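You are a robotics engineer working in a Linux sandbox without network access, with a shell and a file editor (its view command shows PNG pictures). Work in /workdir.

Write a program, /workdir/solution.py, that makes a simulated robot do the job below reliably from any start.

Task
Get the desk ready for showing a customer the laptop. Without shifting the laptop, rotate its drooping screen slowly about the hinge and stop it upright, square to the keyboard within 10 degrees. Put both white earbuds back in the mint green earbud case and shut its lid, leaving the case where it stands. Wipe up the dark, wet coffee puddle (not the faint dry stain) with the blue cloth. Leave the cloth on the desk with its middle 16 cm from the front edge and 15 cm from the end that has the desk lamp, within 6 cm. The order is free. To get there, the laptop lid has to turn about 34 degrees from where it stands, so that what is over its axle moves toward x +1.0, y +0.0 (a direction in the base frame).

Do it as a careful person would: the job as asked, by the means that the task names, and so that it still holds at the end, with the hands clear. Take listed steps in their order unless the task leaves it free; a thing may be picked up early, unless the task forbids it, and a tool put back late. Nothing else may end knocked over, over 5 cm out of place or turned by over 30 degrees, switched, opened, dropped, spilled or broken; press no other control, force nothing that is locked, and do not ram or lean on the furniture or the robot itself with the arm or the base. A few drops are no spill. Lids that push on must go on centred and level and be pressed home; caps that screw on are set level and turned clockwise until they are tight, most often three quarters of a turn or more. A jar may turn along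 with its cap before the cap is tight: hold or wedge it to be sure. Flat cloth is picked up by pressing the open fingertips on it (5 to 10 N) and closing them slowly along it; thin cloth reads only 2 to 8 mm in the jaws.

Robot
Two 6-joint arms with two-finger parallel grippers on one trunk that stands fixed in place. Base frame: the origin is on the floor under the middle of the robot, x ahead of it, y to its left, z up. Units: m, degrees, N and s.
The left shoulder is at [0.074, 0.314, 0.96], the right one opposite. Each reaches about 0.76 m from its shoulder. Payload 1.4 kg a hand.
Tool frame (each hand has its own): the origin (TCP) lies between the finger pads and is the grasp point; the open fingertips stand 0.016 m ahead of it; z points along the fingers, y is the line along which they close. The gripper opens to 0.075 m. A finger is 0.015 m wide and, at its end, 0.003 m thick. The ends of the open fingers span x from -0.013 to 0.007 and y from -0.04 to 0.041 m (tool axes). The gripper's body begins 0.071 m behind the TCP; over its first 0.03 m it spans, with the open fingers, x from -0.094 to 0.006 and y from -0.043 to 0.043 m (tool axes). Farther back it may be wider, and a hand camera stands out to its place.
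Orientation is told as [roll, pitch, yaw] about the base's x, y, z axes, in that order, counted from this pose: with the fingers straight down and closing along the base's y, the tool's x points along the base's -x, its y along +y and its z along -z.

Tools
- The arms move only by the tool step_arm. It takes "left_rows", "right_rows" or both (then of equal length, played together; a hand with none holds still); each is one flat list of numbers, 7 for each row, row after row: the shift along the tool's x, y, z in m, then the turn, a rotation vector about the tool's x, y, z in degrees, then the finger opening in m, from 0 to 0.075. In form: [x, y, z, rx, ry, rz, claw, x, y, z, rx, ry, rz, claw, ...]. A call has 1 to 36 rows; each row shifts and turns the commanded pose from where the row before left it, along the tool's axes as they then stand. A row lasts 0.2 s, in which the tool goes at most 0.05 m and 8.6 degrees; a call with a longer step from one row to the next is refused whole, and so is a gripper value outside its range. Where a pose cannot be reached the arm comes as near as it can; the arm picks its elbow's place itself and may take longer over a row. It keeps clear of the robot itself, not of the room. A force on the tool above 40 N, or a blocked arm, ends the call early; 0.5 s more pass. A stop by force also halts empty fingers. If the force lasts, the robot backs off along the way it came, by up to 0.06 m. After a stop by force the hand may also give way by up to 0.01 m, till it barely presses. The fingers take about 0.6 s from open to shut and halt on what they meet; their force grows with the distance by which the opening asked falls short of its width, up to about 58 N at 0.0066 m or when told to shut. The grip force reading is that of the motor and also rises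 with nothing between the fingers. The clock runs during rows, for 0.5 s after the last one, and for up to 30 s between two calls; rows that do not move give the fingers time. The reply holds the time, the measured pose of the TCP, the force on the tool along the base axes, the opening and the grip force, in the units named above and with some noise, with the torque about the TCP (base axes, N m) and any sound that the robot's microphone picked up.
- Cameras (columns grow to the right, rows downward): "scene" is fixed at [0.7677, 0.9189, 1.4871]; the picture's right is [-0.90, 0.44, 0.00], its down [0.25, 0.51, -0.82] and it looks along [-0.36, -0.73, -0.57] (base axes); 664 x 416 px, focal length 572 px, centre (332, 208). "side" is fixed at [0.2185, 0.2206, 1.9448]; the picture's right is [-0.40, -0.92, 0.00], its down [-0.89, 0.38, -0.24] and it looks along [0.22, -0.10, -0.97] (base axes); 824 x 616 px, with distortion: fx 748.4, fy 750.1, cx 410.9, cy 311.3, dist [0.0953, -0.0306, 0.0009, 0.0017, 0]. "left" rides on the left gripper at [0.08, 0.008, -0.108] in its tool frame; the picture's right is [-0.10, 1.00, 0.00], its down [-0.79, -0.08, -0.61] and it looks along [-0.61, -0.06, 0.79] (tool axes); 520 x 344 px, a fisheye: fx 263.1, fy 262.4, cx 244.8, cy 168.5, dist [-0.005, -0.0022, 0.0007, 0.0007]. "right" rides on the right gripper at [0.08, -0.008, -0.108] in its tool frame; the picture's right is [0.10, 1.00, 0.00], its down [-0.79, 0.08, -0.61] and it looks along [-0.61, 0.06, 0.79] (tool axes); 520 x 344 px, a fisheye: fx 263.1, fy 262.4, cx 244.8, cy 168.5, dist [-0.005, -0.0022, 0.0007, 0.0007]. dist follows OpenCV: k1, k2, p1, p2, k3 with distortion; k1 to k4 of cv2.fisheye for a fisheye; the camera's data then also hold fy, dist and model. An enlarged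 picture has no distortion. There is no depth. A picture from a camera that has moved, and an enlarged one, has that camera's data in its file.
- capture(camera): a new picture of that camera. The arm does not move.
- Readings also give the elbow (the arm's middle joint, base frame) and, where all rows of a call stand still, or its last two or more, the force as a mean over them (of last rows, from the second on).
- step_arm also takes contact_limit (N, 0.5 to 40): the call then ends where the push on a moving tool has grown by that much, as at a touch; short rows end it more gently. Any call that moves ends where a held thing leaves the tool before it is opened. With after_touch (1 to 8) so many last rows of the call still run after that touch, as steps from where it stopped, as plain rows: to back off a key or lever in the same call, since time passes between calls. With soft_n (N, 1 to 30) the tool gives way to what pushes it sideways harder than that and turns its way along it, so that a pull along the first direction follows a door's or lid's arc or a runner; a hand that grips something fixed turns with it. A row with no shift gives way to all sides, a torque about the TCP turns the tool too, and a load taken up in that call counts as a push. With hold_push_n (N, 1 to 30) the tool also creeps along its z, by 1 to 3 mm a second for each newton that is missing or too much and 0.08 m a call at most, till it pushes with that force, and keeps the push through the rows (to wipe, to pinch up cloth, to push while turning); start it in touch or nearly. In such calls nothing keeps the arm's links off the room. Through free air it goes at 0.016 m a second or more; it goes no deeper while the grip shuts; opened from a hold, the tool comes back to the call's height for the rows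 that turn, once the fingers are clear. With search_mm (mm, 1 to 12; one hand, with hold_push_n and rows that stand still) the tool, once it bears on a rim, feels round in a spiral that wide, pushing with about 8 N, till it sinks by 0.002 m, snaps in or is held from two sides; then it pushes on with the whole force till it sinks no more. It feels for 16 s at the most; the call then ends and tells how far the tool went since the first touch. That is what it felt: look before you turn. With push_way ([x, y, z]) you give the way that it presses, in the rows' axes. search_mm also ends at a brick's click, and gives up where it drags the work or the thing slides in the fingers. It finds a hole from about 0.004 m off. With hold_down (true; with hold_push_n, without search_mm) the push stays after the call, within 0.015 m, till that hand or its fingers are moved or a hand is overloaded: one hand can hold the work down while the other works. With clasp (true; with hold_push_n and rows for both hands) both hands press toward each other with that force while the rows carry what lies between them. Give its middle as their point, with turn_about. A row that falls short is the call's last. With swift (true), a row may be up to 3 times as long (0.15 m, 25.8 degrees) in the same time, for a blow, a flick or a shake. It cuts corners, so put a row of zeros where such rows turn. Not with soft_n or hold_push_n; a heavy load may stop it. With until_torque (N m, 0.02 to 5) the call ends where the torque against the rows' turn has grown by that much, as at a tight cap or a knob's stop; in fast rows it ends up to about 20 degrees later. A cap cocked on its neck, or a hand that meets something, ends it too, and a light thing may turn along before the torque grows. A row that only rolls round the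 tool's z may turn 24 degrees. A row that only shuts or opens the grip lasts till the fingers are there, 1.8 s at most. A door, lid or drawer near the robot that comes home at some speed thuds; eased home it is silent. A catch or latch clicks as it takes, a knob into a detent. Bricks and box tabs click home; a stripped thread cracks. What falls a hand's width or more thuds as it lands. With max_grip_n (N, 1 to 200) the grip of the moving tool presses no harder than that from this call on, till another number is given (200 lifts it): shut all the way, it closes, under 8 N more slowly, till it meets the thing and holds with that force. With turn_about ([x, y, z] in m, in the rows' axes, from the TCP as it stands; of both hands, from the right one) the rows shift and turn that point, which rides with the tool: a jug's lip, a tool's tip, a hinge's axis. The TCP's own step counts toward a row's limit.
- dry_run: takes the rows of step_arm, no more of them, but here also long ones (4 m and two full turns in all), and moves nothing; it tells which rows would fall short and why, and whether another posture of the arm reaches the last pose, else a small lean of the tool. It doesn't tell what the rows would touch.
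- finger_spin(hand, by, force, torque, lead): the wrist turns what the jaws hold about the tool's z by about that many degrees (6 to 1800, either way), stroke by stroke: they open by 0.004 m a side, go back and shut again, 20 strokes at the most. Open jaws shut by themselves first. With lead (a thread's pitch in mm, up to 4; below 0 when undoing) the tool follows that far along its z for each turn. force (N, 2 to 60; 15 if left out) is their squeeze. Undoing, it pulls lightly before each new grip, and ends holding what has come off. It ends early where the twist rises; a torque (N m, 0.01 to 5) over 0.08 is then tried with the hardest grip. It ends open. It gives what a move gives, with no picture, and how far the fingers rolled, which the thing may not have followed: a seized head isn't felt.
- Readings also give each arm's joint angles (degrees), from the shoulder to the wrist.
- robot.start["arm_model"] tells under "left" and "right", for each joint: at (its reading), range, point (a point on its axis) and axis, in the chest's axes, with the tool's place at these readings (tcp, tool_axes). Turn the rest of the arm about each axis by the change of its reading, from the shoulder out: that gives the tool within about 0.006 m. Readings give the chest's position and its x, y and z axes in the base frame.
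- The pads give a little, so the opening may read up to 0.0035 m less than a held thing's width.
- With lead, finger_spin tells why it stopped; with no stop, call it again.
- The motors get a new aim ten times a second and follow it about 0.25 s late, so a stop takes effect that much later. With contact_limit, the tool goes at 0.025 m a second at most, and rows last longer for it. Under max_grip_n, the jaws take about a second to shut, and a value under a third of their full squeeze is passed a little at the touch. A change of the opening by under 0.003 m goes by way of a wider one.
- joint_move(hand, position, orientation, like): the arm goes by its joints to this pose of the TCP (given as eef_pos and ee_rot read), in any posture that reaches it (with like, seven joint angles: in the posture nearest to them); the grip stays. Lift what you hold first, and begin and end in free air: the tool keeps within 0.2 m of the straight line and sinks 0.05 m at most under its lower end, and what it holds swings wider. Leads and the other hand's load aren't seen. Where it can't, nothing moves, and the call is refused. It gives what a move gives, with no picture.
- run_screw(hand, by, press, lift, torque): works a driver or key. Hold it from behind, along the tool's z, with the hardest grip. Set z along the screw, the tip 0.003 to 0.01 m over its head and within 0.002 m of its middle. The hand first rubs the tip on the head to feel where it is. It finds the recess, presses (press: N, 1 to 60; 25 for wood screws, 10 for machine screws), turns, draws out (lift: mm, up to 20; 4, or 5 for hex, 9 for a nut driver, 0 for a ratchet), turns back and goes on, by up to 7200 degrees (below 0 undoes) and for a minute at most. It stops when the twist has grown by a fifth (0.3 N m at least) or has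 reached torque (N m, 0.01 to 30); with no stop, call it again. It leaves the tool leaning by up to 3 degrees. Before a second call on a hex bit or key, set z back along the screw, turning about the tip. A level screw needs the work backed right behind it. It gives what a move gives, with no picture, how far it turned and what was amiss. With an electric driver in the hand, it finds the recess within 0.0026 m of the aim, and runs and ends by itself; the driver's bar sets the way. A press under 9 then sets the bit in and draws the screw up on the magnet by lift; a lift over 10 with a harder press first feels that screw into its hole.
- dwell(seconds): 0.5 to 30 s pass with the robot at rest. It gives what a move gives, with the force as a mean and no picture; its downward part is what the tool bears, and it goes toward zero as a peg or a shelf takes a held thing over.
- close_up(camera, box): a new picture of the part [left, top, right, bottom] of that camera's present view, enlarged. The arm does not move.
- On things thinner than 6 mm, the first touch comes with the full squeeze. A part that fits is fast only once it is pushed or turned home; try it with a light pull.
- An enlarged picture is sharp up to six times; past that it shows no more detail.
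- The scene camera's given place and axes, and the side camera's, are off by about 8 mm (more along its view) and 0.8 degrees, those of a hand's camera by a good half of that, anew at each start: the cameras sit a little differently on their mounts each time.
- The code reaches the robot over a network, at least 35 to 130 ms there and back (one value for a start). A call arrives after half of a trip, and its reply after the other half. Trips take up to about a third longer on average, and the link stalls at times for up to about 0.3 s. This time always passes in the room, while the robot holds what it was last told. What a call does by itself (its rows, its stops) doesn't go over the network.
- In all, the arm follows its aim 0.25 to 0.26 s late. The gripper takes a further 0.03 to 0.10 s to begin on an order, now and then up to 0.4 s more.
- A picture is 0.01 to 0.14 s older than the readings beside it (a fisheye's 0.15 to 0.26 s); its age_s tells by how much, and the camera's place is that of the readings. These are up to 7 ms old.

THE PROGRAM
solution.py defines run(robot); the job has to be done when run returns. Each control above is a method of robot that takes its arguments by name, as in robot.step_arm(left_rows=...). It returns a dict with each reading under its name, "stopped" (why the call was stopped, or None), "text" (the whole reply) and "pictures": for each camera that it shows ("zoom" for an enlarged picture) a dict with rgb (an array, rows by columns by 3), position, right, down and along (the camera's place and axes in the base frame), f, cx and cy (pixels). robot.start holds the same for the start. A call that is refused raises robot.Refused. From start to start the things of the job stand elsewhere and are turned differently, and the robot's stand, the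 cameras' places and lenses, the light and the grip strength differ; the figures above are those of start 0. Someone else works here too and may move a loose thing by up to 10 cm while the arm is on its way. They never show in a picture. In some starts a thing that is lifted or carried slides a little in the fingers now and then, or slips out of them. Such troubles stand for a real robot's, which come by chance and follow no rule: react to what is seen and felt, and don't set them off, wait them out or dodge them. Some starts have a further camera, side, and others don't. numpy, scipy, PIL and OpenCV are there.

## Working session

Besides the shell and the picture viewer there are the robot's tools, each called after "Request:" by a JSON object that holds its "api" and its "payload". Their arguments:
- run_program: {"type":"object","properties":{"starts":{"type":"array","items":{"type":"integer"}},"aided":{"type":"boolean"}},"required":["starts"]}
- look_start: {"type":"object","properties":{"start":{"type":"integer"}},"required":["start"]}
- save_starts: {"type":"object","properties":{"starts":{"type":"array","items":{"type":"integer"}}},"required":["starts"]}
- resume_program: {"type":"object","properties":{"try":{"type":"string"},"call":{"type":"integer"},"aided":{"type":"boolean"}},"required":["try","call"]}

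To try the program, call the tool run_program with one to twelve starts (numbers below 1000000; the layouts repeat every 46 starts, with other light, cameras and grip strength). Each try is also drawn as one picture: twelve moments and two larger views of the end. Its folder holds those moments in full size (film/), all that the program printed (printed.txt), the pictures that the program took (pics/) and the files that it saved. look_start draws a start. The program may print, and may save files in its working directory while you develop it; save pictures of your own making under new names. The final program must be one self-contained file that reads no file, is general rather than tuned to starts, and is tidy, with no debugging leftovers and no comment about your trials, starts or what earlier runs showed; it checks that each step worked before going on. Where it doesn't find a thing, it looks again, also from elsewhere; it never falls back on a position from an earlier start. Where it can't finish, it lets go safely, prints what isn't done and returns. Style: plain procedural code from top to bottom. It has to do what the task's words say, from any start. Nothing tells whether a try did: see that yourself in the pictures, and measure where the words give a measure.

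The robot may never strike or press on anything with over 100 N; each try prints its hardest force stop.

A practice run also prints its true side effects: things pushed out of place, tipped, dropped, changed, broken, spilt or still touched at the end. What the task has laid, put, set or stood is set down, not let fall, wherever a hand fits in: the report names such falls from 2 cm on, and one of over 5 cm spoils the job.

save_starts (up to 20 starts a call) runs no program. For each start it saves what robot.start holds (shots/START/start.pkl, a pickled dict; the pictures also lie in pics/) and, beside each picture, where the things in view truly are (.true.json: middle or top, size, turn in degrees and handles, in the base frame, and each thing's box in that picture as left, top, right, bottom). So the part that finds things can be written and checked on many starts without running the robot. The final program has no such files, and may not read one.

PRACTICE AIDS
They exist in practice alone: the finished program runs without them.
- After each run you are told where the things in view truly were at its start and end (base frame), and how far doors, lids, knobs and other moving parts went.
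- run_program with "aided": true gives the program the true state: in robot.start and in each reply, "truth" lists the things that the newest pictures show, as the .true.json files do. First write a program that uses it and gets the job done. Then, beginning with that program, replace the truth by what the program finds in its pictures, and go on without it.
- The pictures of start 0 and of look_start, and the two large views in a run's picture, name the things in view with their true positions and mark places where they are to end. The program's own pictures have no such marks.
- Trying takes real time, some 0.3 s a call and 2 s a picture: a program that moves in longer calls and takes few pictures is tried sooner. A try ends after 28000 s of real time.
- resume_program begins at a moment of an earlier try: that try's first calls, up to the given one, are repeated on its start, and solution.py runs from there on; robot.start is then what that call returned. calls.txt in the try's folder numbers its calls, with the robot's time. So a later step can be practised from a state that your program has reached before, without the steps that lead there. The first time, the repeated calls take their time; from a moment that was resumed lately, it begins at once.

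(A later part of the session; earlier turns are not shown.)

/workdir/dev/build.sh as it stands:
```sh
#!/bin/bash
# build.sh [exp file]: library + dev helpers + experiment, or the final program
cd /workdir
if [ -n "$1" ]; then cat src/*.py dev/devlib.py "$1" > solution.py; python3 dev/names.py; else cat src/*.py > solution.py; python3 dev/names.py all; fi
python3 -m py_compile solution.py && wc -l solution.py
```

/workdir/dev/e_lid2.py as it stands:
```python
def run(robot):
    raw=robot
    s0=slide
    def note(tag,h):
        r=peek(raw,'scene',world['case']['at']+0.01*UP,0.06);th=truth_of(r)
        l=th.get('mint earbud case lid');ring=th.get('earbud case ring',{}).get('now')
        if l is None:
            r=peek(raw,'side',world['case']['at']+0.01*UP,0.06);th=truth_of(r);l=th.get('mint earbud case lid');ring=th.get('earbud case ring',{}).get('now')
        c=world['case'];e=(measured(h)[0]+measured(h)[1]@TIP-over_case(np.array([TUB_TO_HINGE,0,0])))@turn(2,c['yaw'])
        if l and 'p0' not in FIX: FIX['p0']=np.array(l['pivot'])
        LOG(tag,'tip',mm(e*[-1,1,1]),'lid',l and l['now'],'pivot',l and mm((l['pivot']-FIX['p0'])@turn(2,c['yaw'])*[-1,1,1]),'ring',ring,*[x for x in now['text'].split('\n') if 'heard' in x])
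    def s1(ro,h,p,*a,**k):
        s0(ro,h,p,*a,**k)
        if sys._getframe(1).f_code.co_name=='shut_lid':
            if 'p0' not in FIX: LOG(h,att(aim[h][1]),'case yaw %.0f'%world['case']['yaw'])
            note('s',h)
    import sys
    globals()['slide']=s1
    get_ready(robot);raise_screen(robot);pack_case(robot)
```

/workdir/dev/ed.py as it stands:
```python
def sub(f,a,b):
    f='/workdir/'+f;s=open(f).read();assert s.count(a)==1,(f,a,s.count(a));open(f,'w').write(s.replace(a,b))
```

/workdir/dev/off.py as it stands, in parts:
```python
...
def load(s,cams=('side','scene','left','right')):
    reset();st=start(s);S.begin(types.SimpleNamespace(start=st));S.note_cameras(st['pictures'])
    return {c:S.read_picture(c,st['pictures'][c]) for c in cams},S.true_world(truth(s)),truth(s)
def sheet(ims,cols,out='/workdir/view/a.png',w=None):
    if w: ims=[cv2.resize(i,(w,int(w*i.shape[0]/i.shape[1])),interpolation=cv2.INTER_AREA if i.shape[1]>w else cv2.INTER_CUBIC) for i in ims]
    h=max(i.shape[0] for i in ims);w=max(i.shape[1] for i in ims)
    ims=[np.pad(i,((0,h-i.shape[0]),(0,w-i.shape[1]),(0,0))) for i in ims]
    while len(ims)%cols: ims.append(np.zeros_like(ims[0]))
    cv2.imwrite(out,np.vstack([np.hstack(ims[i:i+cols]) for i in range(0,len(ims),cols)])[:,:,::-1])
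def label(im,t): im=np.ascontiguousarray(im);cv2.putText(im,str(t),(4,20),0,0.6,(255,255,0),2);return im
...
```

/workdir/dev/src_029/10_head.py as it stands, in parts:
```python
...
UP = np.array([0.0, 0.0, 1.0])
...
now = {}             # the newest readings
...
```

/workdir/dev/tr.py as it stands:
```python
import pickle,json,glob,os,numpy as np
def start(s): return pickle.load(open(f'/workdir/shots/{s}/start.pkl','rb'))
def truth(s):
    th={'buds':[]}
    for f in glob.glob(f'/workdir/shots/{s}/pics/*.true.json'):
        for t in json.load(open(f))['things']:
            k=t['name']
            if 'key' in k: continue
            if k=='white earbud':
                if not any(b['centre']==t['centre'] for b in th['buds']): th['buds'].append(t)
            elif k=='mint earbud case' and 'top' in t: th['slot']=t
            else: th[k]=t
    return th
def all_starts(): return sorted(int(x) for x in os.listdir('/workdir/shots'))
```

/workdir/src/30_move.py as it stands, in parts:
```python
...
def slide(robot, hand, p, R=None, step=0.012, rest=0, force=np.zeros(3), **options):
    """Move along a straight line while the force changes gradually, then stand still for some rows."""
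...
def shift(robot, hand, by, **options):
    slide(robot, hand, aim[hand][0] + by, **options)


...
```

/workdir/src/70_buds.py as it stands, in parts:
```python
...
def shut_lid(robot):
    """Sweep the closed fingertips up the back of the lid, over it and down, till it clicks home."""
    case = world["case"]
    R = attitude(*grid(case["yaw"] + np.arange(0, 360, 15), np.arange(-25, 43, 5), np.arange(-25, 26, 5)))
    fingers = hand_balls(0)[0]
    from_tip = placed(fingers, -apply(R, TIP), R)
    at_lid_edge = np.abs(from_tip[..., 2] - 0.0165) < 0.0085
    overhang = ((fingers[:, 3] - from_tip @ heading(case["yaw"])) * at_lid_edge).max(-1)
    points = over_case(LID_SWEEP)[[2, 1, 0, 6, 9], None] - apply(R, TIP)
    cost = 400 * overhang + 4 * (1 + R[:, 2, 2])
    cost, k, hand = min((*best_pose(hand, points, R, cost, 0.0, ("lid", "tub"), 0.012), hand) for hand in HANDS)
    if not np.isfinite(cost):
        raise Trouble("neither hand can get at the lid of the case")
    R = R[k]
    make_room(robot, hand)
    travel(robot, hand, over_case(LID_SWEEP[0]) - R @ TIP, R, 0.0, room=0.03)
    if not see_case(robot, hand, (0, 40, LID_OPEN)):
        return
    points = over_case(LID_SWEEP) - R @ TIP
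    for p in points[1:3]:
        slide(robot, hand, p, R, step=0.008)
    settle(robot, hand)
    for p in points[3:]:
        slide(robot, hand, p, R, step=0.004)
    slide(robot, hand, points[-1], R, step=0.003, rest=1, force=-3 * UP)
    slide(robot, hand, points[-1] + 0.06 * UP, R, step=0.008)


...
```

Request:
{"api": "run_program", "payload": {"starts": [4619,4623,104,4624,4631,4601], "aided": true}}

```text
start 4619: the program ran to its end; ended at 252 s after 126 calls; force stops 0; side effects: none; picture: runs/031_start4619/film.png
truly, at the start (base frame, m): laptop lid middle [0.505, 0.4, 0.844], turned to 55.9 degrees (shut 0.0, open 115.0); white earbud middle [0.479, -0.031, 0.755], turned 60.0 degrees; mint earbud case top [0.342, -0.018, 0.752], turned 35.0 degrees; white earbud middle [0.533, 0.042, 0.755], turned -130.0 degrees; mint earbud case lid middle [0.316, 0.018, 0.785], turned to 110.5 degrees (shut 0.0, open 125.0); folded blue wiping cloth middle [0.69, -0.035, 0.753], its own corners [[0.603, 0.029, 0.751], [0.603, 0.022, 0.753], [0.607, 0.024, 0.754], [0.611, 0.027, 0.756]], 27% lying open; desk front corner top [0.45, -0.1, 0.75], turned -90.0 degrees; laptop control key middle [0.452, 0.512, 0.765], slid to -0.0 (shut 0.0, open 0.001); laptop fn key middle [0.452, 0.495, 0.765], slid to -0.0 (shut 0.0, open 0.001); laptop sys key middle [0.452, 0.478, 0.765], slid to -0.0 (shut 0.0, open 0.001); laptop shift key middle [0.469, 0.504, 0.765], slid to -0.0 (shut 0.0, open 0.001); laptop z key middle [0.469, 0.478, 0.765], slid to -0.0 (shut 0.0, open 0.001); laptop caps key middle [0.487, 0.508, 0.765], slid to -0.0 (shut 0.0, open 0.001); laptop a key middle [0.487, 0.486, 0.765], slid to -0.0 (shut 0.0, open 0.001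); laptop s key middle [0.487, 0.47, 0.765], slid to -0.0 (shut 0.0, open 0.001); laptop tab key middle [0.504, 0.511, 0.765], slid to -0.0 (shut 0.0, open 0.001)
truly, at the end (base frame, m): laptop lid middle [0.555, 0.4, 0.859], turned to 89.2 degrees (shut 0.0, open 115.0); white earbud middle [0.347, -0.023, 0.758], turned -26.0 degrees; mint earbud case top [0.341, -0.019, 0.752], turned 34.0 degrees; white earbud middle [0.335, -0.018, 0.758], turned 152.0 degrees; mint earbud case lid middle [0.342, -0.02, 0.772], turned to -0.0 degrees (shut 0.0, open 125.0); folded blue wiping cloth middle [0.69, -0.035, 0.753], its own corners [[0.603, 0.029, 0.751], [0.603, 0.022, 0.753], [0.607, 0.024, 0.754], [0.611, 0.027, 0.756]], 27% lying open; desk front corner top [0.45, -0.1, 0.75], turned -90.0 degrees; earbud case ring middle [0.36, -0.054, 0.761], turned to 47.7 degrees (shut 0.0, open 100.0); mint earbud case middle [0.343, -0.022, 0.757], turned 34.0 degrees; laptop right arrow key middle [0.448, 0.288, 0.765], slid to -0.0 (shut 0.0, open 0.001); laptop down arrow key middle [0.448, 0.308, 0.765], slid to -0.0 (shut 0.0, open 0.001); laptop second shift key middle [0.47, 0.301, 0.765], slid to -0.0 (shut 0.0, open 0.001); laptop power button middle [0.527, 0.272, 0.766], slid to -0.0 (shut 0.0, open 0.001); laptop up arrow key middle [0.456, 0.308, 0.765], slid to -0.0 (shut 0.0, open 0.001); laptop enter key middle [0.487, 0.297, 0.765], slid to -0.0 (shut 0.0, open 0.001); laptop backslash key middle [0.504, 0.291, 0.765], slid to -0.0 (shut 0.0, open 0.001)
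truly, parts that move: laptop lid turns from 0 (shut) to 115 (open) degrees: 55.9 at the start, 55.9 to 89.2 on the way, 89.2 at the end; mint earbud case lid turns from 0 (shut) to 125 (open) degrees: 110.5 at the start, -0 to 110.8 on the way, -0 at the end; laptop control key slides from 0 (shut) to 1 (open) mm: -0 at the start, -0 to -0 on the way, -0 at the end; laptop fn key slides from 0 (shut) to 1 (open) mm: -0 at the start, -0 to -0 on the way, -0 at the end; laptop sys key slides from 0 (shut) to 1 (open) mm: -0 at the start, -0 to -0 on the way, -0 at the end; laptop shift key slides from 0 (shut) to 1 (open) mm: -0 at the start, -0 to -0 on the way, -0 at the end; laptop z key slides from 0 (shut) to 1 (open) mm: -0 at the start, -0 to -0 on the way, -0 at the end; laptop caps key slides from 0 (shut) to 1 (open) mm: -0 at the start, -0 to -0 on the way, -0 at the end

start 4623: the program ran to its end; ended at 206 s after 122 calls; force stops 0; side effects: none; picture: runs/031_start4623/film.png
truly, at the start (base frame, m): laptop lid middle [0.505, 0.4, 0.844], turned to 55.9 degrees (shut 0.0, open 115.0); white earbud middle [0.473, 0.082, 0.755], turned 82.0 degrees; mint earbud case top [0.506, -0.07, 0.752], turned -69.0 degrees; white earbud middle [0.569, 0.125, 0.755], turned 150.0 degrees; mint earbud case lid middle [0.548, -0.054, 0.785], turned to 110.5 degrees (shut 0.0, open 125.0); folded blue wiping cloth middle [0.69, -0.035, 0.753], its own corners [[0.603, 0.029, 0.751], [0.603, 0.022, 0.753], [0.607, 0.024, 0.754], [0.611, 0.027, 0.756]], 27% lying open; desk front corner top [0.45, -0.1, 0.75], turned -90.0 degrees; laptop control key middle [0.452, 0.512, 0.765], slid to -0.0 (shut 0.0, open 0.001); laptop fn key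 middle [0.452, 0.495, 0.765], slid to -0.0 (shut 0.0, open 0.001); laptop sys key middle [0.452, 0.478, 0.765], slid to -0.0 (shut 0.0, open 0.001); laptop shift key middle [0.469, 0.504, 0.765], slid to -0.0 (shut 0.0, open 0.001); laptop alt key middle [0.452, 0.462, 0.765], slid to -0.0 (shut 0.0, open 0.001); laptop z key middle [0.469, 0.478, 0.765], slid to -0.0 (shut 0.0, open 0.001); laptop caps key middle [0.487, 0.508, 0.765], slid to -0.0 (shut 0.0, open 0.001); laptop x key middle [0.469, 0.462, 0.765], slid to -0.0 (shut 0.0, open 0.001); laptop a key middle [0.487, 0.486, 0.765], slid to -0.0 (shut 0.0, open 0.001)
truly, at the end (base frame, m): laptop lid middle [0.558, 0.4, 0.859], turned to 90.5 degrees (shut 0.0, open 115.0); white earbud middle [0.493, -0.061, 0.758], turned 111.0 degrees; mint earbud case top [0.497, -0.073, 0.752], turned -72.0 degrees; white earbud middle [0.504, -0.078, 0.758], turned 122.0 degrees; mint earbud case lid middle [0.495, -0.074, 0.773], turned to -0.0 degrees (shut 0.0, open 125.0); folded blue wiping cloth middle [0.69, -0.035, 0.753], its own corners [[0.603, 0.029, 0.751], [0.603, 0.022, 0.753], [0.607, 0.024, 0.754], [0.611, 0.027, 0.756]], 27% lying open; desk front corner top [0.45, -0.1, 0.75], turned -90.0 degrees; mint earbud case middle [0.493, -0.074, 0.757], turned -72.0 degrees; earbud case ring middle [0.454, -0.083, 0.752], turned to -0.0 degrees (shut 0.0, open 100.0); kitchen scale tare button middle [0.633, -0.299, 0.769], slid to -0.0 (shut 0.0, open 0.002); kitchen scale middle [0.725, -0.255, 0.759], turned -97.0 degrees; marker pen middle [0.625, 0.19, 0.759], turned -84.0 degrees; laptop power button middle [0.527, 0.272, 0.766], slid to -0.0 (shut 0.0, open 0.001); laptop delete key middle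 [0.537, 0.286, 0.765], slid to -0.0 (shut 0.0, open 0.001); laptop right arrow key middle [0.448, 0.288, 0.765], slid to -0.0 (shut 0.0, open 0.001); white screw pot middle [0.85, -0.135, 0.77], turned -90.0 degrees
truly, parts that move: laptop lid turns from 0 (shut) to 115 (open) degrees: 55.9 at the start, 55.9 to 90.5 on the way, 90.5 at the end; mint earbud case lid turns from 0 (shut) to 125 (open) degrees: 110.5 at the start, -0 to 111.1 on the way, -0 at the end; laptop control key slides from 0 (shut) to 1 (open) mm: -0 at the start, -0 to -0 on the way, -0 at the end; laptop fn key slides from 0 (shut) to 1 (open) mm: -0 at the start, -0 to -0 on the way, -0 at the end; laptop sys key slides from 0 (shut) to 1 (open) mm: -0 at the start, -0 to -0 on the way, -0 at the end; laptop shift key slides from 0 (shut) to 1 (open) mm: -0 at the start, -0 to -0 on the way, -0 at the end; laptop alt key slides from 0 (shut) to 1 (open) mm: -0 at the start, -0 to -0 on the way, -0 at the end; laptop z key slides from 0 (shut) to 1 (open) mm: -0 at the start, -0 to -0 on the way, -0 at the end

start 104: the program ran to its end; ended at 225 s after 126 calls; force stops 0; side effects: none; picture: runs/031_start104/film.png
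truly, at the start (base frame, m): laptop lid middle [0.505, 0.4, 0.844], turned to 55.9 degrees (shut 0.0, open 115.0); white earbud middle [0.375, -0.037, 0.755], turned -131.0 degrees; mint earbud case top [0.462, -0.127, 0.752], turned 77.0 degrees; white earbud middle [0.574, 0.053, 0.755], turned -106.0 degrees; mint earbud case lid middle [0.418, -0.117, 0.785], turned to 110.5 degrees (shut 0.0, open 125.0); folded blue wiping cloth middle [0.69, -0.035, 0.753], its own corners [[0.603, 0.029, 0.751], [0.603, 0.022, 0.753], [0.607, 0.024, 0.754], [0.611, 0.027, 0.756]], 27% lying open; desk front corner top [0.45, -0.1, 0.75], turned -90.0 degrees; laptop control key middle [0.452, 0.512, 0.765], slid to -0.0 (shut 0.0, open 0.001); laptop fn key middle [0.452, 0.495, 0.765], slid to -0.0 (shut 0.0, open 0.001); laptop shift key middle [0.469, 0.504, 0.765], slid to -0.0 (shut 0.0, open 0.001); laptop caps key middle [0.487, 0.508, 0.765], slid to -0.0 (shut 0.0, open 0.001); laptop a key middle [0.487, 0.486, 0.765], slid to -0.0 (shut 0.0, open 0.001); mint earbud case middle [0.466, -0.128, 0.757], turned 77.0 degrees; earbud case ring middle [0.504, -0.14, 0.752], turned to -0.0 degrees (shut 0.0, open 100.0); laptop tab key middle [0.504, 0.511, 0.765], slid to -0.0 (shut 0.0, open 0.001); laptop space key middle [0.452, 0.412, 0.765], slid to -0.0 (shut 0.0, open 0.001)
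truly, at the end (base frame, m): laptop lid middle [0.56, 0.4, 0.859], turned to 91.8 degrees (shut 0.0, open 115.0); white earbud middle [0.455, -0.133, 0.758], turned -148.0 degrees; mint earbud case top [0.463, -0.13, 0.752], turned 75.0 degrees; white earbud middle [0.468, -0.127, 0.758], turned 17.0 degrees; mint earbud case lid middle [0.464, -0.13, 0.773], turned to -0.0 degrees (shut 0.0, open 125.0); folded blue wiping cloth middle [0.69, -0.035, 0.753], its own corners [[0.603, 0.029, 0.751], [0.603, 0.022, 0.753], [0.607, 0.024, 0.754], [0.611, 0.027, 0.756]], 27% lying open; desk front corner top [0.45, -0.1, 0.75], turned -90.0 degrees; mint earbud case middle [0.467, -0.131, 0.757], turned 75.0 degrees; earbud case ring middle [0.504, -0.145, 0.752], turned to -0.0 degrees (shut 0.0, open 100.0); kitchen scale tare button middle [0.633, -0.299, 0.769], slid to -0.0 (shut 0.0, open 0.002); kitchen scale middle [0.725, -0.255, 0.759], turned -97.0 degrees; marker pen middle [0.625, 0.19, 0.759], turned -84.0 degrees; white screw pot middle [0.85, -0.135, 0.77], turned -90.0 degrees; laptop control key middle [0.452, 0.512, 0.765], slid to -0.0 (shut 0.0, open 0.001); laptop fn key middle [0.452, 0.495, 0.765], slid to -0.0 (shut 0.0, open 0.001); laptop sys key middle [0.452, 0.478, 0.765], slid to -0.0 (shut 0.0, open 0.001)
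truly, parts that move: laptop lid turns from 0 (shut) to 115 (open) degrees: 55.9 at the start, 55.9 to 91.8 on the way, 91.8 at the end; mint earbud case lid turns from 0 (shut) to 125 (open) degrees: 110.5 at the start, -0 to 110.8 on the way, -0 at the end; laptop control key slides from 0 (shut) to 1 (open) mm: -0 at the start, -0 to -0 on the way, -0 at the end; laptop fn key slides from 0 (shut) to 1 (open) mm: -0 at the start, -0 to -0 on the way, -0 at the end; laptop shift key slides from 0 (shut) to 1 (open) mm: -0 at the start, -0 to -0 on the way, -0 at the end; laptop caps key slides from 0 (shut) to 1 (open) mm: -0 at the start, -0 to -0 on the way, -0 at the end; laptop a key slides from 0 (shut) to 1 (open) mm: -0 at the start, -0 to -0 on the way, -0 at the end; earbud case ring turns from 0 (shut) to 100 (open) degrees: -0 at the start, -0 to 0.6 on the way, -0 at the end

start 4624: the program ran to its end; ended at 210 s after 119 calls; force stops 0; side effects: none; picture: runs/031_start4624/film.png
truly, at the start (base frame, m): laptop lid middle [0.455, 0.4, 0.844], turned to 55.9 degrees (shut 0.0, open 115.0); white earbud middle [0.326, -0.014, 0.755], turned 178.0 degrees; mint earbud case top [0.449, -0.095, 0.752], turned 81.0 degrees; white earbud middle [0.446, 0.092, 0.755], turned -85.0 degrees; mint earbud case lid middle [0.405, -0.088, 0.785], turned to 110.5 degrees (shut 0.0, open 125.0); folded blue wiping cloth middle [0.64, -0.035, 0.753], its own corners [[0.553, 0.029, 0.751], [0.553, 0.022, 0.753], [0.557, 0.024, 0.754], [0.561, 0.027, 0.756]], 27% lying open; desk front corner top [0.4, -0.1, 0.75], turned -90.0 degrees; laptop control key middle [0.402, 0.512, 0.765], slid to -0.0 (shut 0.0, open 0.001); laptop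 fn key middle [0.402, 0.495, 0.765], slid to -0.0 (shut 0.0, open 0.001); laptop shift key middle [0.419, 0.504, 0.765], slid to -0.0 (shut 0.0, open 0.001); laptop caps key middle [0.437, 0.508, 0.765], slid to -0.0 (shut 0.0, open 0.001); laptop a key middle [0.437, 0.486, 0.765], slid to -0.0 (shut 0.0, open 0.001); laptop tab key middle [0.454, 0.511, 0.765], slid to -0.0 (shut 0.0, open 0.001); laptop q key middle [0.454, 0.491, 0.765], slid to -0.0 (shut 0.0, open 0.001); laptop w key middle [0.454, 0.475, 0.765], slid to -0.0 (shut 0.0, open 0.001); kitchen scale tare button middle [0.583, -0.299, 0.769], slid to -0.0 (shut 0.0, open 0.002)
truly, at the end (base frame, m): laptop lid middle [0.511, 0.4, 0.859], turned to 92.5 degrees (shut 0.0, open 115.0); white earbud middle [0.462, -0.112, 0.758], turned 108.0 degrees; mint earbud case top [0.455, -0.098, 0.752], turned 82.0 degrees; white earbud middle [0.445, -0.094, 0.758], turned -61.0 degrees; mint earbud case lid middle [0.457, -0.098, 0.773], turned to -0.0 degrees (shut 0.0, open 125.0); folded blue wiping cloth middle [0.64, -0.035, 0.753], its own corners [[0.553, 0.029, 0.751], [0.553, 0.022, 0.753], [0.557, 0.024, 0.754], [0.561, 0.027, 0.756]], 27% lying open; desk front corner top [0.4, -0.1, 0.75], turned -90.0 degrees; mint earbud case middle [0.459, -0.099, 0.757], turned 82.0 degrees; earbud case ring middle [0.498, -0.108, 0.752], turned to -0.0 degrees (shut 0.0, open 100.0); kitchen scale tare button middle [0.583, -0.299, 0.769], slid to -0.0 (shut 0.0, open 0.002); kitchen scale middle [0.675, -0.255, 0.759], turned -97.0 degrees; marker pen middle [0.575, 0.19, 0.759], turned -84.0 degrees; white screw pot middle [0.8, -0.135, 0.77], turned -90.0 degrees; laptop control key middle [0.402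, 0.512, 0.765], slid to -0.0 (shut 0.0, open 0.001); laptop fn key middle [0.402, 0.495, 0.765], slid to -0.0 (shut 0.0, open 0.001); laptop sys key middle [0.402, 0.478, 0.765], slid to -0.0 (shut 0.0, open 0.001)
truly, parts that move: laptop lid turns from 0 (shut) to 115 (open) degrees: 55.9 at the start, 55.9 to 92.5 on the way, 92.5 at the end; mint earbud case lid turns from 0 (shut) to 125 (open) degrees: 110.5 at the start, -0 to 110.9 on the way, -0 at the end; laptop control key slides from 0 (shut) to 1 (open) mm: -0 at the start, -0 to -0 on the way, -0 at the end; laptop fn key slides from 0 (shut) to 1 (open) mm: -0 at the start, -0 to -0 on the way, -0 at the end; laptop shift key slides from 0 (shut) to 1 (open) mm: -0 at the start, -0 to -0 on the way, -0 at the end; laptop caps key slides from 0 (shut) to 1 (open) mm: -0 at the start, -0 to -0 on the way, -0 at the end; laptop a key slides from 0 (shut) to 1 (open) mm: -0 at the start, -0 to -0 on the way, -0 at the end; laptop tab key slides from 0 (shut) to 1 (open) mm: -0 at the start, -0 to -0 on the way, -0 at the end

start 4631: the program ran to its end; ended at 220 s after 125 calls; force stops 0; side effects: none; picture: runs/031_start4631/film.png
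truly, at the start (base frame, m): laptop lid middle [0.455, 0.4, 0.844], turned to 55.9 degrees (shut 0.0, open 115.0); white earbud middle [0.399, 0.046, 0.755], turned 129.0 degrees; mint earbud case top [0.293, 0.037, 0.752], turned 134.0 degrees; white earbud middle [0.431, 0.093, 0.755], turned 24.0 degrees; mint earbud case lid middle [0.261, 0.006, 0.785], turned to 110.5 degrees (shut 0.0, open 125.0); folded blue wiping cloth middle [0.64, -0.035, 0.753], its own corners [[0.553, 0.029, 0.751], [0.553, 0.022, 0.753], [0.557, 0.024, 0.754], [0.561, 0.027, 0.756]], 27% lying open; desk front corner top [0.4, -0.1, 0.75], turned -90.0 degrees; laptop control key middle [0.402, 0.512, 0.765], slid to -0.0 (shut 0.0, open 0.001); laptop fn key middle [0.402, 0.495, 0.765], slid to -0.0 (shut 0.0, open 0.001); laptop sys key middle [0.402, 0.478, 0.765], slid to -0.0 (shut 0.0, open 0.001); laptop shift key middle [0.419, 0.504, 0.765], slid to -0.0 (shut 0.0, open 0.001); kitchen scale tare button middle [0.583, -0.299, 0.769], slid to -0.0 (shut 0.0, open 0.002); laptop alt key middle [0.402, 0.462, 0.765], slid to -0.0 (shut 0.0, open 0.001); laptop caps key middle [0.437, 0.508, 0.765], slid to -0.0 (shut 0.0, open 0.001); laptop tab key middle [0.454, 0.511, 0.765], slid to -0.0 (shut 0.0, open 0.001); laptop backtick key middle [0.472, 0.516, 0.765], slid to -0.0 (shut 0.0, open 0.001)
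truly, at the end (base frame, m): laptop lid middle [0.512, 0.4, 0.859], turned to 93.3 degrees (shut 0.0, open 115.0); white earbud middle [0.301, 0.025, 0.758], turned -81.0 degrees; mint earbud case top [0.297, 0.036, 0.752], turned 131.0 degrees; white earbud middle [0.294, 0.043, 0.758], turned -49.0 degrees; mint earbud case lid middle [0.298, 0.037, 0.773], turned to -0.0 degrees (shut 0.0, open 125.0); folded blue wiping cloth middle [0.64, -0.035, 0.753], its own corners [[0.553, 0.029, 0.751], [0.553, 0.022, 0.753], [0.557, 0.024, 0.754], [0.561, 0.027, 0.756]], 27% lying open; desk front corner top [0.4, -0.1, 0.75], turned -90.0 degrees; mint earbud case middle [0.3, 0.039, 0.757], turned 131.0 degrees; earbud case ring middle [0.333, 0.062, 0.752], turned to -0.0 degrees (shut 0.0, open 100.0); laptop right arrow key middle [0.398, 0.288, 0.765], slid to -0.0 (shut 0.0, open 0.001); laptop second shift key middle [0.42, 0.301, 0.765], slid to -0.0 (shut 0.0, open 0.001); laptop down arrow key middle [0.398, 0.308, 0.765], slid to -0.0 (shut 0.0, open 0.001); laptop power button middle [0.477, 0.272, 0.766], slid to -0.0 (shut 0.0, open 0.001); laptop up arrow key middle [0.406, 0.308, 0.765], slid to -0.0 (shut 0.0, open 0.001); laptop enter key middle [0.437, 0.296, 0.765], slid to -0.0 (shut 0.0, open 0.001); laptop backslash key middle [0.454, 0.291, 0.765], slid to -0.0 (shut 0.0, open 0.001)
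truly, parts that move: laptop lid turns from 0 (shut) to 115 (open) degrees: 55.9 at the start, 55.9 to 93.3 on the way, 93.3 at the end; mint earbud case lid turns from 0 (shut) to 125 (open) degrees: 110.5 at the start, 0 to 110.6 on the way, -0 at the end; laptop control key slides from 0 (shut) to 1 (open) mm: -0 at the start, -0 to -0 on the way, -0 at the end; laptop fn key slides from 0 (shut) to 1 (open) mm: -0 at the start, -0 to -0 on the way, -0 at the end; laptop sys key slides from 0 (shut) to 1 (open) mm: -0 at the start, -0 to -0 on the way, -0 at the end; laptop shift key slides from 0 (shut) to 1 (open) mm: -0 at the start, -0 to -0 on the way, -0 at the end; kitchen scale tare button slides from 0 (shut) to 2 (open) mm: -0 at the start, -0 to -0 on the way, -0 at the end; laptop alt key slides from 0 (shut) to 1 (open) mm: -0 at the start, -0 to -0 on the way, -0 at the end

start 4601: the program ran to its end; ended at 246 s after 123 calls; force stops 0; side effects: none; picture: runs/031_start4601/film.png
truly, at the start (base frame, m): laptop lid middle [0.505, 0.4, 0.844], turned to 55.9 degrees (shut 0.0, open 115.0); white earbud middle [0.416, -0.085, 0.755], turned 65.0 degrees; mint earbud case top [0.365, -0.008, 0.752], turned -72.0 degrees; white earbud middle [0.559, 0.069, 0.755], turned -100.0 degrees; mint earbud case lid middle [0.407, 0.006, 0.785], turned to 110.5 degrees (shut 0.0, open 125.0); folded blue wiping cloth middle [0.69, -0.035, 0.753], its own corners [[0.603, 0.029, 0.751], [0.603, 0.022, 0.753], [0.607, 0.024, 0.754], [0.611, 0.027, 0.756]], 27% lying open; desk front corner top [0.45, -0.1, 0.75], turned -90.0 degrees; laptop control key middle [0.452, 0.512, 0.765], slid to -0.0 (shut 0.0, open 0.001);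 laptop shift key middle [0.469, 0.504, 0.765], slid to -0.0 (shut 0.0, open 0.001); laptop caps key middle [0.487, 0.508, 0.765], slid to -0.0 (shut 0.0, open 0.001); laptop tab key middle [0.504, 0.511, 0.765], slid to -0.0 (shut 0.0, open 0.001); kitchen scale tare button middle [0.633, -0.299, 0.769], slid to -0.0 (shut 0.0, open 0.002); laptop space key middle [0.452, 0.412, 0.765], slid to -0.0 (shut 0.0, open 0.001); laptop v key middle [0.469, 0.429, 0.765], slid to -0.0 (shut 0.0, open 0.001); laptop w key middle [0.504, 0.475, 0.765], slid to -0.0 (shut 0.0, open 0.001); laptop f key middle [0.487, 0.438, 0.765], slid to -0.0 (shut 0.0, open 0.001)
truly, at the end (base frame, m): laptop lid middle [0.562, 0.4, 0.859], turned to 93.6 degrees (shut 0.0, open 115.0); white earbud middle [0.363, 0.003, 0.758], turned 72.0 degrees; mint earbud case top [0.357, -0.005, 0.752], turned -67.0 degrees; white earbud middle [0.355, -0.012, 0.758], turned -121.0 degrees; mint earbud case lid middle [0.356, -0.006, 0.773], turned to -0.0 degrees (shut 0.0, open 125.0); folded blue wiping cloth middle [0.69, -0.035, 0.753], its own corners [[0.603, 0.029, 0.751], [0.603, 0.022, 0.753], [0.607, 0.024, 0.754], [0.611, 0.027, 0.756]], 27% lying open; desk front corner top [0.45, -0.1, 0.75], turned -90.0 degrees; mint earbud case middle [0.353, -0.007, 0.757], turned -67.0 degrees; earbud case ring middle [0.315, -0.019, 0.752], turned to -0.0 degrees (shut 0.0, open 100.0); laptop right arrow key middle [0.448, 0.288, 0.765], slid to -0.0 (shut 0.0, open 0.001); laptop second shift key middle [0.47, 0.301, 0.765], slid to -0.0 (shut 0.0, open 0.001); laptop down arrow key middle [0.448, 0.308, 0.765], slid to -0.0 (shut 0.0, open 0.001); marker pen middle [0.625, 0.19, 0.759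], turned -84.0 degrees; laptop enter key middle [0.487, 0.297, 0.765], slid to -0.0 (shut 0.0, open 0.001); laptop up arrow key middle [0.456, 0.308, 0.765], slid to -0.0 (shut 0.0, open 0.001); laptop backslash key middle [0.504, 0.291, 0.765], slid to -0.0 (shut 0.0, open 0.001)
truly, parts that move: laptop lid turns from 0 (shut) to 115 (open) degrees: 55.9 at the start, 55.9 to 93.6 on the way, 93.6 at the end; mint earbud case lid turns from 0 (shut) to 125 (open) degrees: 110.5 at the start, -0 to 110.9 on the way, -0 at the end; laptop control key slides from 0 (shut) to 1 (open) mm: -0 at the start, -0 to -0 on the way, -0 at the end; laptop shift key slides from 0 (shut) to 1 (open) mm: -0 at the start, -0 to -0 on the way, -0 at the end; laptop caps key slides from 0 (shut) to 1 (open) mm: -0 at the start, -0 to -0 on the way, -0 at the end; laptop tab key slides from 0 (shut) to 1 (open) mm: -0 at the start, -0 to -0 on the way, -0 at the end; kitchen scale tare button slides from 0 (shut) to 2 (open) mm: -0 at the start, -0 to -0 on the way, -0 at the end; laptop space key slides from 0 (shut) to 1 (open) mm: -0 at the start, -0 to -0 on the way, -0 at the end
```

```bash
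cd /workdir; for d in runs/031_*; do echo "== $d"; cut -d' ' -f3- $d/log.txt | cut -c1-130; done; cd dev; python3 - <<'EOF'
from off import *
import json
d='/workdir/runs/031_start4619/pics/'
fs=[f for f in sorted(glob.glob(d+'*_zoom.png')) if json.load(open(f[:-3]+'json'))['position'][2]>1.25]
sheet([label(cv2.imread(f)[:,:,::-1],f[-13:]) for f in fs[-12:]],4,w=380)
EOF
```

```text
== runs/031_start104
right az 75 tilt 0 lean -15 case yaw 165
s tip [-46.6   0.   64.1] lid 110.8 pivot [-0.  0.  0.] ring -0.0
s tip [-47.    2.2  24.6] lid 110.8 pivot [-0.  0.  0.] ring -0.0
s tip [-26.7   0.1  29.9] lid 110.2 pivot [0.3 1.  0. ] ring -0.0
s tip [-14.5   0.3  36. ] lid 97.3 pivot [2.2 0.5 0. ] ring -0.0
s tip [-2.7  0.1 39.8] lid 81.0 pivot [2.2 0.5 0. ] ring -0.0
s tip [10.   1.1 38.1] lid 61.0 pivot [2.2 0.5 0. ] ring -0.0
s tip [23.7  0.1 32.4] lid 39.2 pivot [2.2 0.5 0. ] ring -0.0
s tip [30.8 -0.9 20.5] lid 15.8 pivot [2.2 0.5 0. ] ring -0.0
s tip [32.5 -0.5 12.8] lid -0.0 pivot [2.2 0.5 0. ] ring 0.2 heard: click
s tip [32.2 -0.8 12.5] lid -0.0 pivot [2.2 0.5 0. ] ring 0.6
s tip [34.4 -0.7 70.6] lid -0.0 pivot [2.2 0.5 0. ] ring -0.0
== runs/031_start4601
left az -69 tilt 10 lean -15 case yaw 14
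s tip [-42.4   1.3  62.9] lid 110.9 pivot [-0.  0.  0.] ring -0.0
s tip [-43.1   1.2  26.3] lid 110.9 pivot [-0.  0.  0.] ring -0.0
s tip [-24.   -0.1  31.4] lid 107.2 pivot [ 2.2 -0.5  0. ] ring -0.0
s tip [-12.2   0.4  36. ] lid 95.2 pivot [4.8 1.2 0. ] ring -0.0
s tip [ 0.3  0.7 38.7] lid 80.0 pivot [6.8 1.7 0. ] ring -0.0
s tip [13.4 -0.  38.6] lid 59.9 pivot [6.8 1.7 0. ] ring -0.0
s tip [24.7  0.  32.1] lid 39.9 pivot [6.8 1.7 0. ] ring -0.0
s tip [32.4  1.  21.2] lid 17.4 pivot [6.8 1.7 0. ] ring -0.0
s tip [35.1 -0.5 12.3] lid -0.0 pivot [6.5 2.7 0. ] ring 1.6 heard: click
s tip [33.6  0.4 11.9] lid -0.0 pivot [6.5 2.7 0. ] ring 2.3
s tip [33.6  1.9 69.5] lid -0.0 pivot [6.5 2.7 0. ] ring -0.0
== runs/031_start4619
left az 36 tilt -0 lean -15 case yaw 127
s tip [-45.8   0.3  65.8] lid 110.8 pivot [-0.  0.  0.] ring -0.0
s tip [-47.    1.3  26.7] lid 110.8 pivot [-0.  0.  0.] ring -0.0
s tip [-27.1   0.6  30.5] lid 109.6 pivot [ 1.4 -0.2  0. ] ring -0.0
s tip [-13.7   1.   36.2] lid 96.1 pivot [ 4.2 -0.6  0. ] ring -0.0
s tip [-2.6  1.1 39.4] lid 81.7 pivot [ 4.2 -0.6  0. ] ring -0.0
s tip [10.   1.7 38.4] lid 63.4 pivot [ 4.2 -0.6  0. ] ring -0.0
s tip [23.9  1.2 33.2] lid 42.5 pivot [ 4.2 -0.6  0. ] ring -0.0
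s tip [33.6  0.2 22.3] lid 20.1 pivot [ 4.2 -0.6  0. ] ring -0.0
s tip [30.9  0.9 10.6] lid -0.0 pivot [ 4.2 -0.6  0. ] ring 0.1 heard: click
s tip [30.5  0.   9.8] lid -0.0 pivot [ 4.2 -0.6  0. ] ring 0.5
s tip [34.4 -1.5 72.8] lid -0.0 pivot [ 2. -1.  0.] ring 47.7
== runs/031_start4623
right az 109 tilt 10 lean -15 case yaw 20
s tip [-43.3   0.9  62.9] lid 110.6 pivot [-0.  0.  0.] ring -0.0
s tip [-43.9   0.6  25.9] lid 111.1 pivot [-0.  0.  0.] ring -0.0
s tip [-26.8  -0.2  33.5] lid 98.5 pivot [ 5.7 -1.2  0. ] ring -0.0
s tip [-12.1  -0.4  37.1] lid 85.1 pivot [ 7.9 -1.4  0. ] ring -0.0
s tip [ 0.8  0.6 40.2] lid 72.4 pivot [ 7.9 -1.4  0. ] ring -0.0
s tip [12.1  0.5 39.8] lid 59.3 pivot [ 7.9 -1.4  0. ] ring -0.0
s tip [24.5  0.4 33.3] lid 38.3 pivot [ 7.9 -1.4  0. ] ring -0.0
s tip [32.1 -0.  21.9] lid 15.8 pivot [ 7.9 -1.4  0. ] ring -0.0
s tip [32.7  0.7 11.8] lid -0.0 pivot [ 5.4 -0.2  0. ] ring 52.9 heard: click
s tip [33.1  0.3 11.1] lid -0.0 pivot [ 5.4 -0.2  0. ] ring 52.6
s tip [34.3  0.1 71.1] lid -0.0 pivot [ 8.9 -1.1  0. ] ring -0.0
== runs/031_start4624
right az 85 tilt 0 lean -15 case yaw 174
s tip [-45.5   0.6  66.7] lid 110.9 pivot [-0.  0.  0.] ring -0.0
s tip [-46.6   2.1  25.9] lid 110.9 pivot [-0.  0.  0.] ring -0.0
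s tip [-26.2   1.7  30.8] lid 110.9 pivot [-0.  0.  0.] ring -0.0
s tip [-12.8   1.5  36.8] lid 97.8 pivot [2.1 0.8 0. ] ring -0.0
s tip [-1.4  2.4 39.7] lid 85.1 pivot [4.1 0.6 0. ] ring -0.0
s tip [10.5  2.6 39.3] lid 66.9 pivot [5.1 0.5 0. ] ring -0.0
s tip [23.9  1.5 33.9] lid 43.7 pivot [5.1 0.5 0. ] ring -0.0
s tip [34.  -1.6 24.2] lid 21.2 pivot [5.1 0.5 0. ] ring -0.0
s tip [33.5  1.6 14. ] lid -0.0 pivot [5.1 0.5 0. ] ring -0.0 heard: click
s tip [32.2  0.8 13.1] lid -0.0 pivot [5.2 1.5 0. ] ring 1.8
s tip [33.6  0.7 71.2] lid -0.0 pivot [5.2 1.5 0. ] ring -0.0
== runs/031_start4631
left az -52 tilt 0 lean 15 case yaw 217
s tip [-42.2  -0.4  65.1] lid 110.6 pivot [-0.  0.  0.] ring -0.0
s tip [-43.6  -0.2  28.8] lid 110.6 pivot [-0.  0.  0.] ring -0.0
s tip [-23.7   0.5  34.4] lid 106.7 pivot [ 1.4 -0.2  0. ] ring -0.0
s tip [-9.9 -0.  40.2] lid 91.8 pivot [ 2.8 -0.4  0. ] ring -0.0
s tip [ 1.2 -1.5 41.6] lid 76.9 pivot [ 3.4 -1.2  0. ] ring -0.0
s tip [13.9 -0.9 40.2] lid 61.1 pivot [ 3.4 -1.2  0. ] ring -0.0
s tip [25.9 -1.9 34.7] lid 44.3 pivot [ 3.4 -1.2  0. ] ring -0.0
s tip [33.7 -1.4 22.4] lid 24.1 pivot [ 3.4 -1.2  0. ] ring -0.0
s tip [36.5 -2.3 10.3] lid 0.0 pivot [ 2.8 -0.4  0. ] ring -0.0 heard: click
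s tip [34.2 -2.1  8.6] lid -0.0 pivot [ 2.8 -0.4  0. ] ring 1.2
s tip [34.5  1.4 73.1] lid -0.0 pivot [ 2.8 -0.4  0. ] ring -0.0
```

View /workdir/view/a.png

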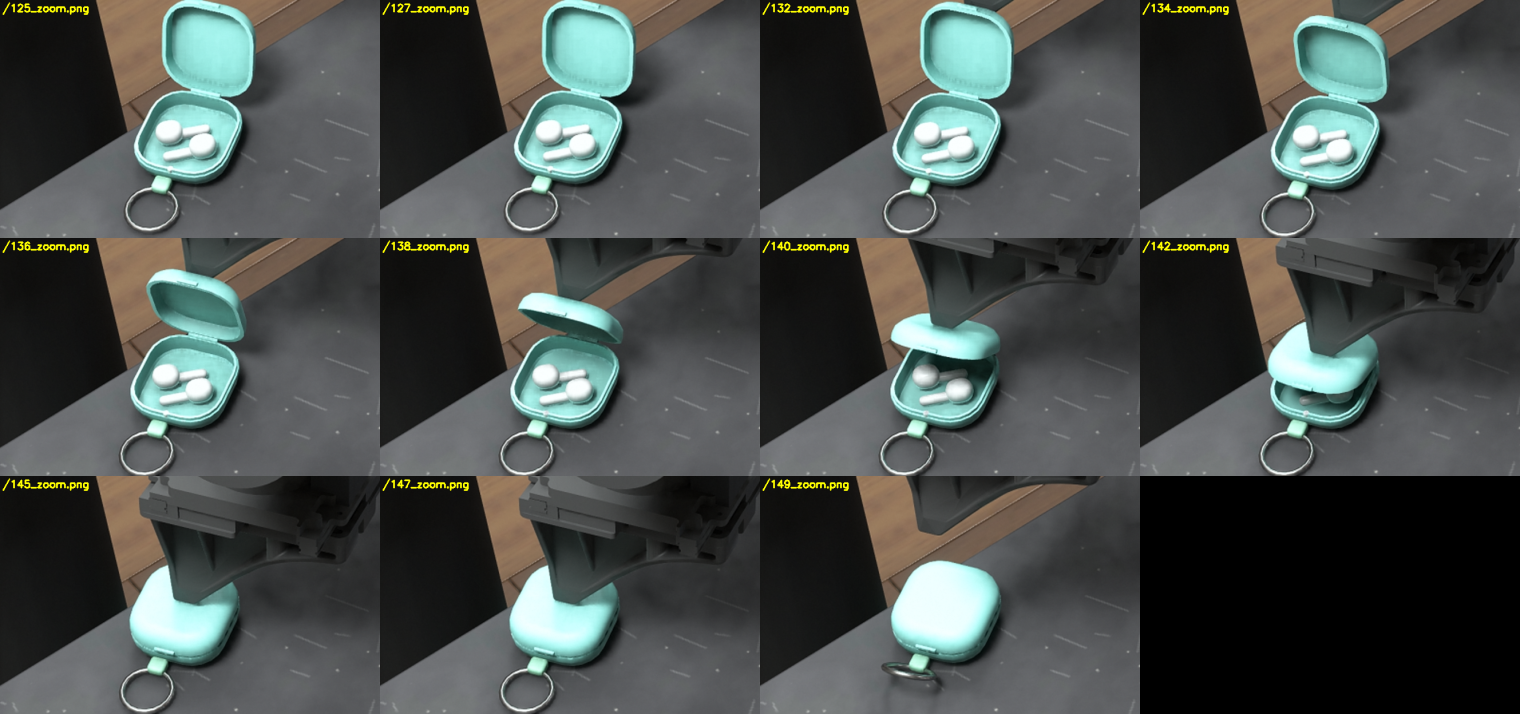

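```bash
cd /workdir; cd dev; python3 - <<'EOF'
from ed import sub
sub('src/70_buds.py','''    for p in points[3:]:
        slide(robot, hand, p, R, step=0.004)
    slide(robot, hand, points[-1], R, step=0.003, rest=1, force=-3 * UP)
    slide(robot, hand, points[-1] + 0.06 * UP, R, step=0.008)
''','''    for p in points[3:-1]:
        slide(robot, hand, p, R, step=0.004)
    for share, newtons in ((0.25, 0), (0.4, 0), (0.55, 0), (0.7, 0), (0.85, 0), (1, 0), (1, 1), (1, 2), (1, 3)):
        slide(robot, hand, points[-2] + share * (points[-1] - points[-2]), R, step=0.002, force=-newtons * UP)
        if "click" in now["text"]:
            break
    shift(robot, hand, 0.06 * UP, step=0.008)
''')
sub('dev/e_lid2.py',"if sys._getframe(1).f_code.co_name=='shut_lid':","if 'shut_lid' in (sys._getframe(1).f_code.co_name,sys._getframe(2).f_code.co_name):")
EOF
cd ..; dev/build.sh dev/e_lid2.py; python3 - <<'EOF'
import pickle,glob
d=pickle.load(open('/workdir/runs/029_start199/rec020.pkl','rb'));print(d['now']['text'][:900]);print(d['now'].keys())
EOF
```

```text
undefined: []
1938 solution.py
t: 129.9
left_eef_pos: [0.2903, 0.4625, 0.9599]
left_ee_rot: [0.3, -9.7, 35.2]
left_contact_force: [-1.2, -2.4, -1.2]
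left_ft_torque: [0.0, -0.03, -0.01]
left_gripper_width: 0.075
left_grip_force: 0.2
left_joint angles: [-35.0, 2.9, 0.0, 105.3, 62.1, 90.3, 0.2]
left_elbow: [0.0871, 0.3191, 1.224]
right_eef_pos: [0.2246, -0.289, 0.7725]
right_ee_rot: [0.3, 11.8, 24.2]
right_contact_force: [-0.4, -0.4, 11.7]
right_ft_torque: [0.26, -0.27, -0.02]
right_gripper_width: 0.0342
right_grip_force: 0.1
right_joint angles: [10.1, 20.4, 0.0, 139.2, 31.9, 92.6, -13.8]
right_elbow: [0.1699, -0.2799, 1.2071]
right joints allow a turn about the tool's z of: [130.0, -80.0]
chest position: [-0.0001, 0.0, 0.96]
chest axes: [[1.0, 0.0, 0.0001], [0.0, 1.0, -0.0001], [-0.0001, 0.0001, 1.0]]
dict_keys(['stopped', 'text', 't', 'left_eef_pos', 'left_ee_rot', 'left_contact_force', 'left_ft_torque', 'left_gripper_width', 'left_grip_force', 'left_joint angles', 'left_elbow', 'right_eef_pos', 'right_ee_rot', 'right_contact_force', 'right_ft_torque', 'right_gripper_width', 'right_grip_force', 'right_joint angles', 'right_elbow', 'chest position', 'chest axes', 'arm_model', "left joints allow a turn about the tool's z of", "right joints allow a turn about the tool's z of"])
```

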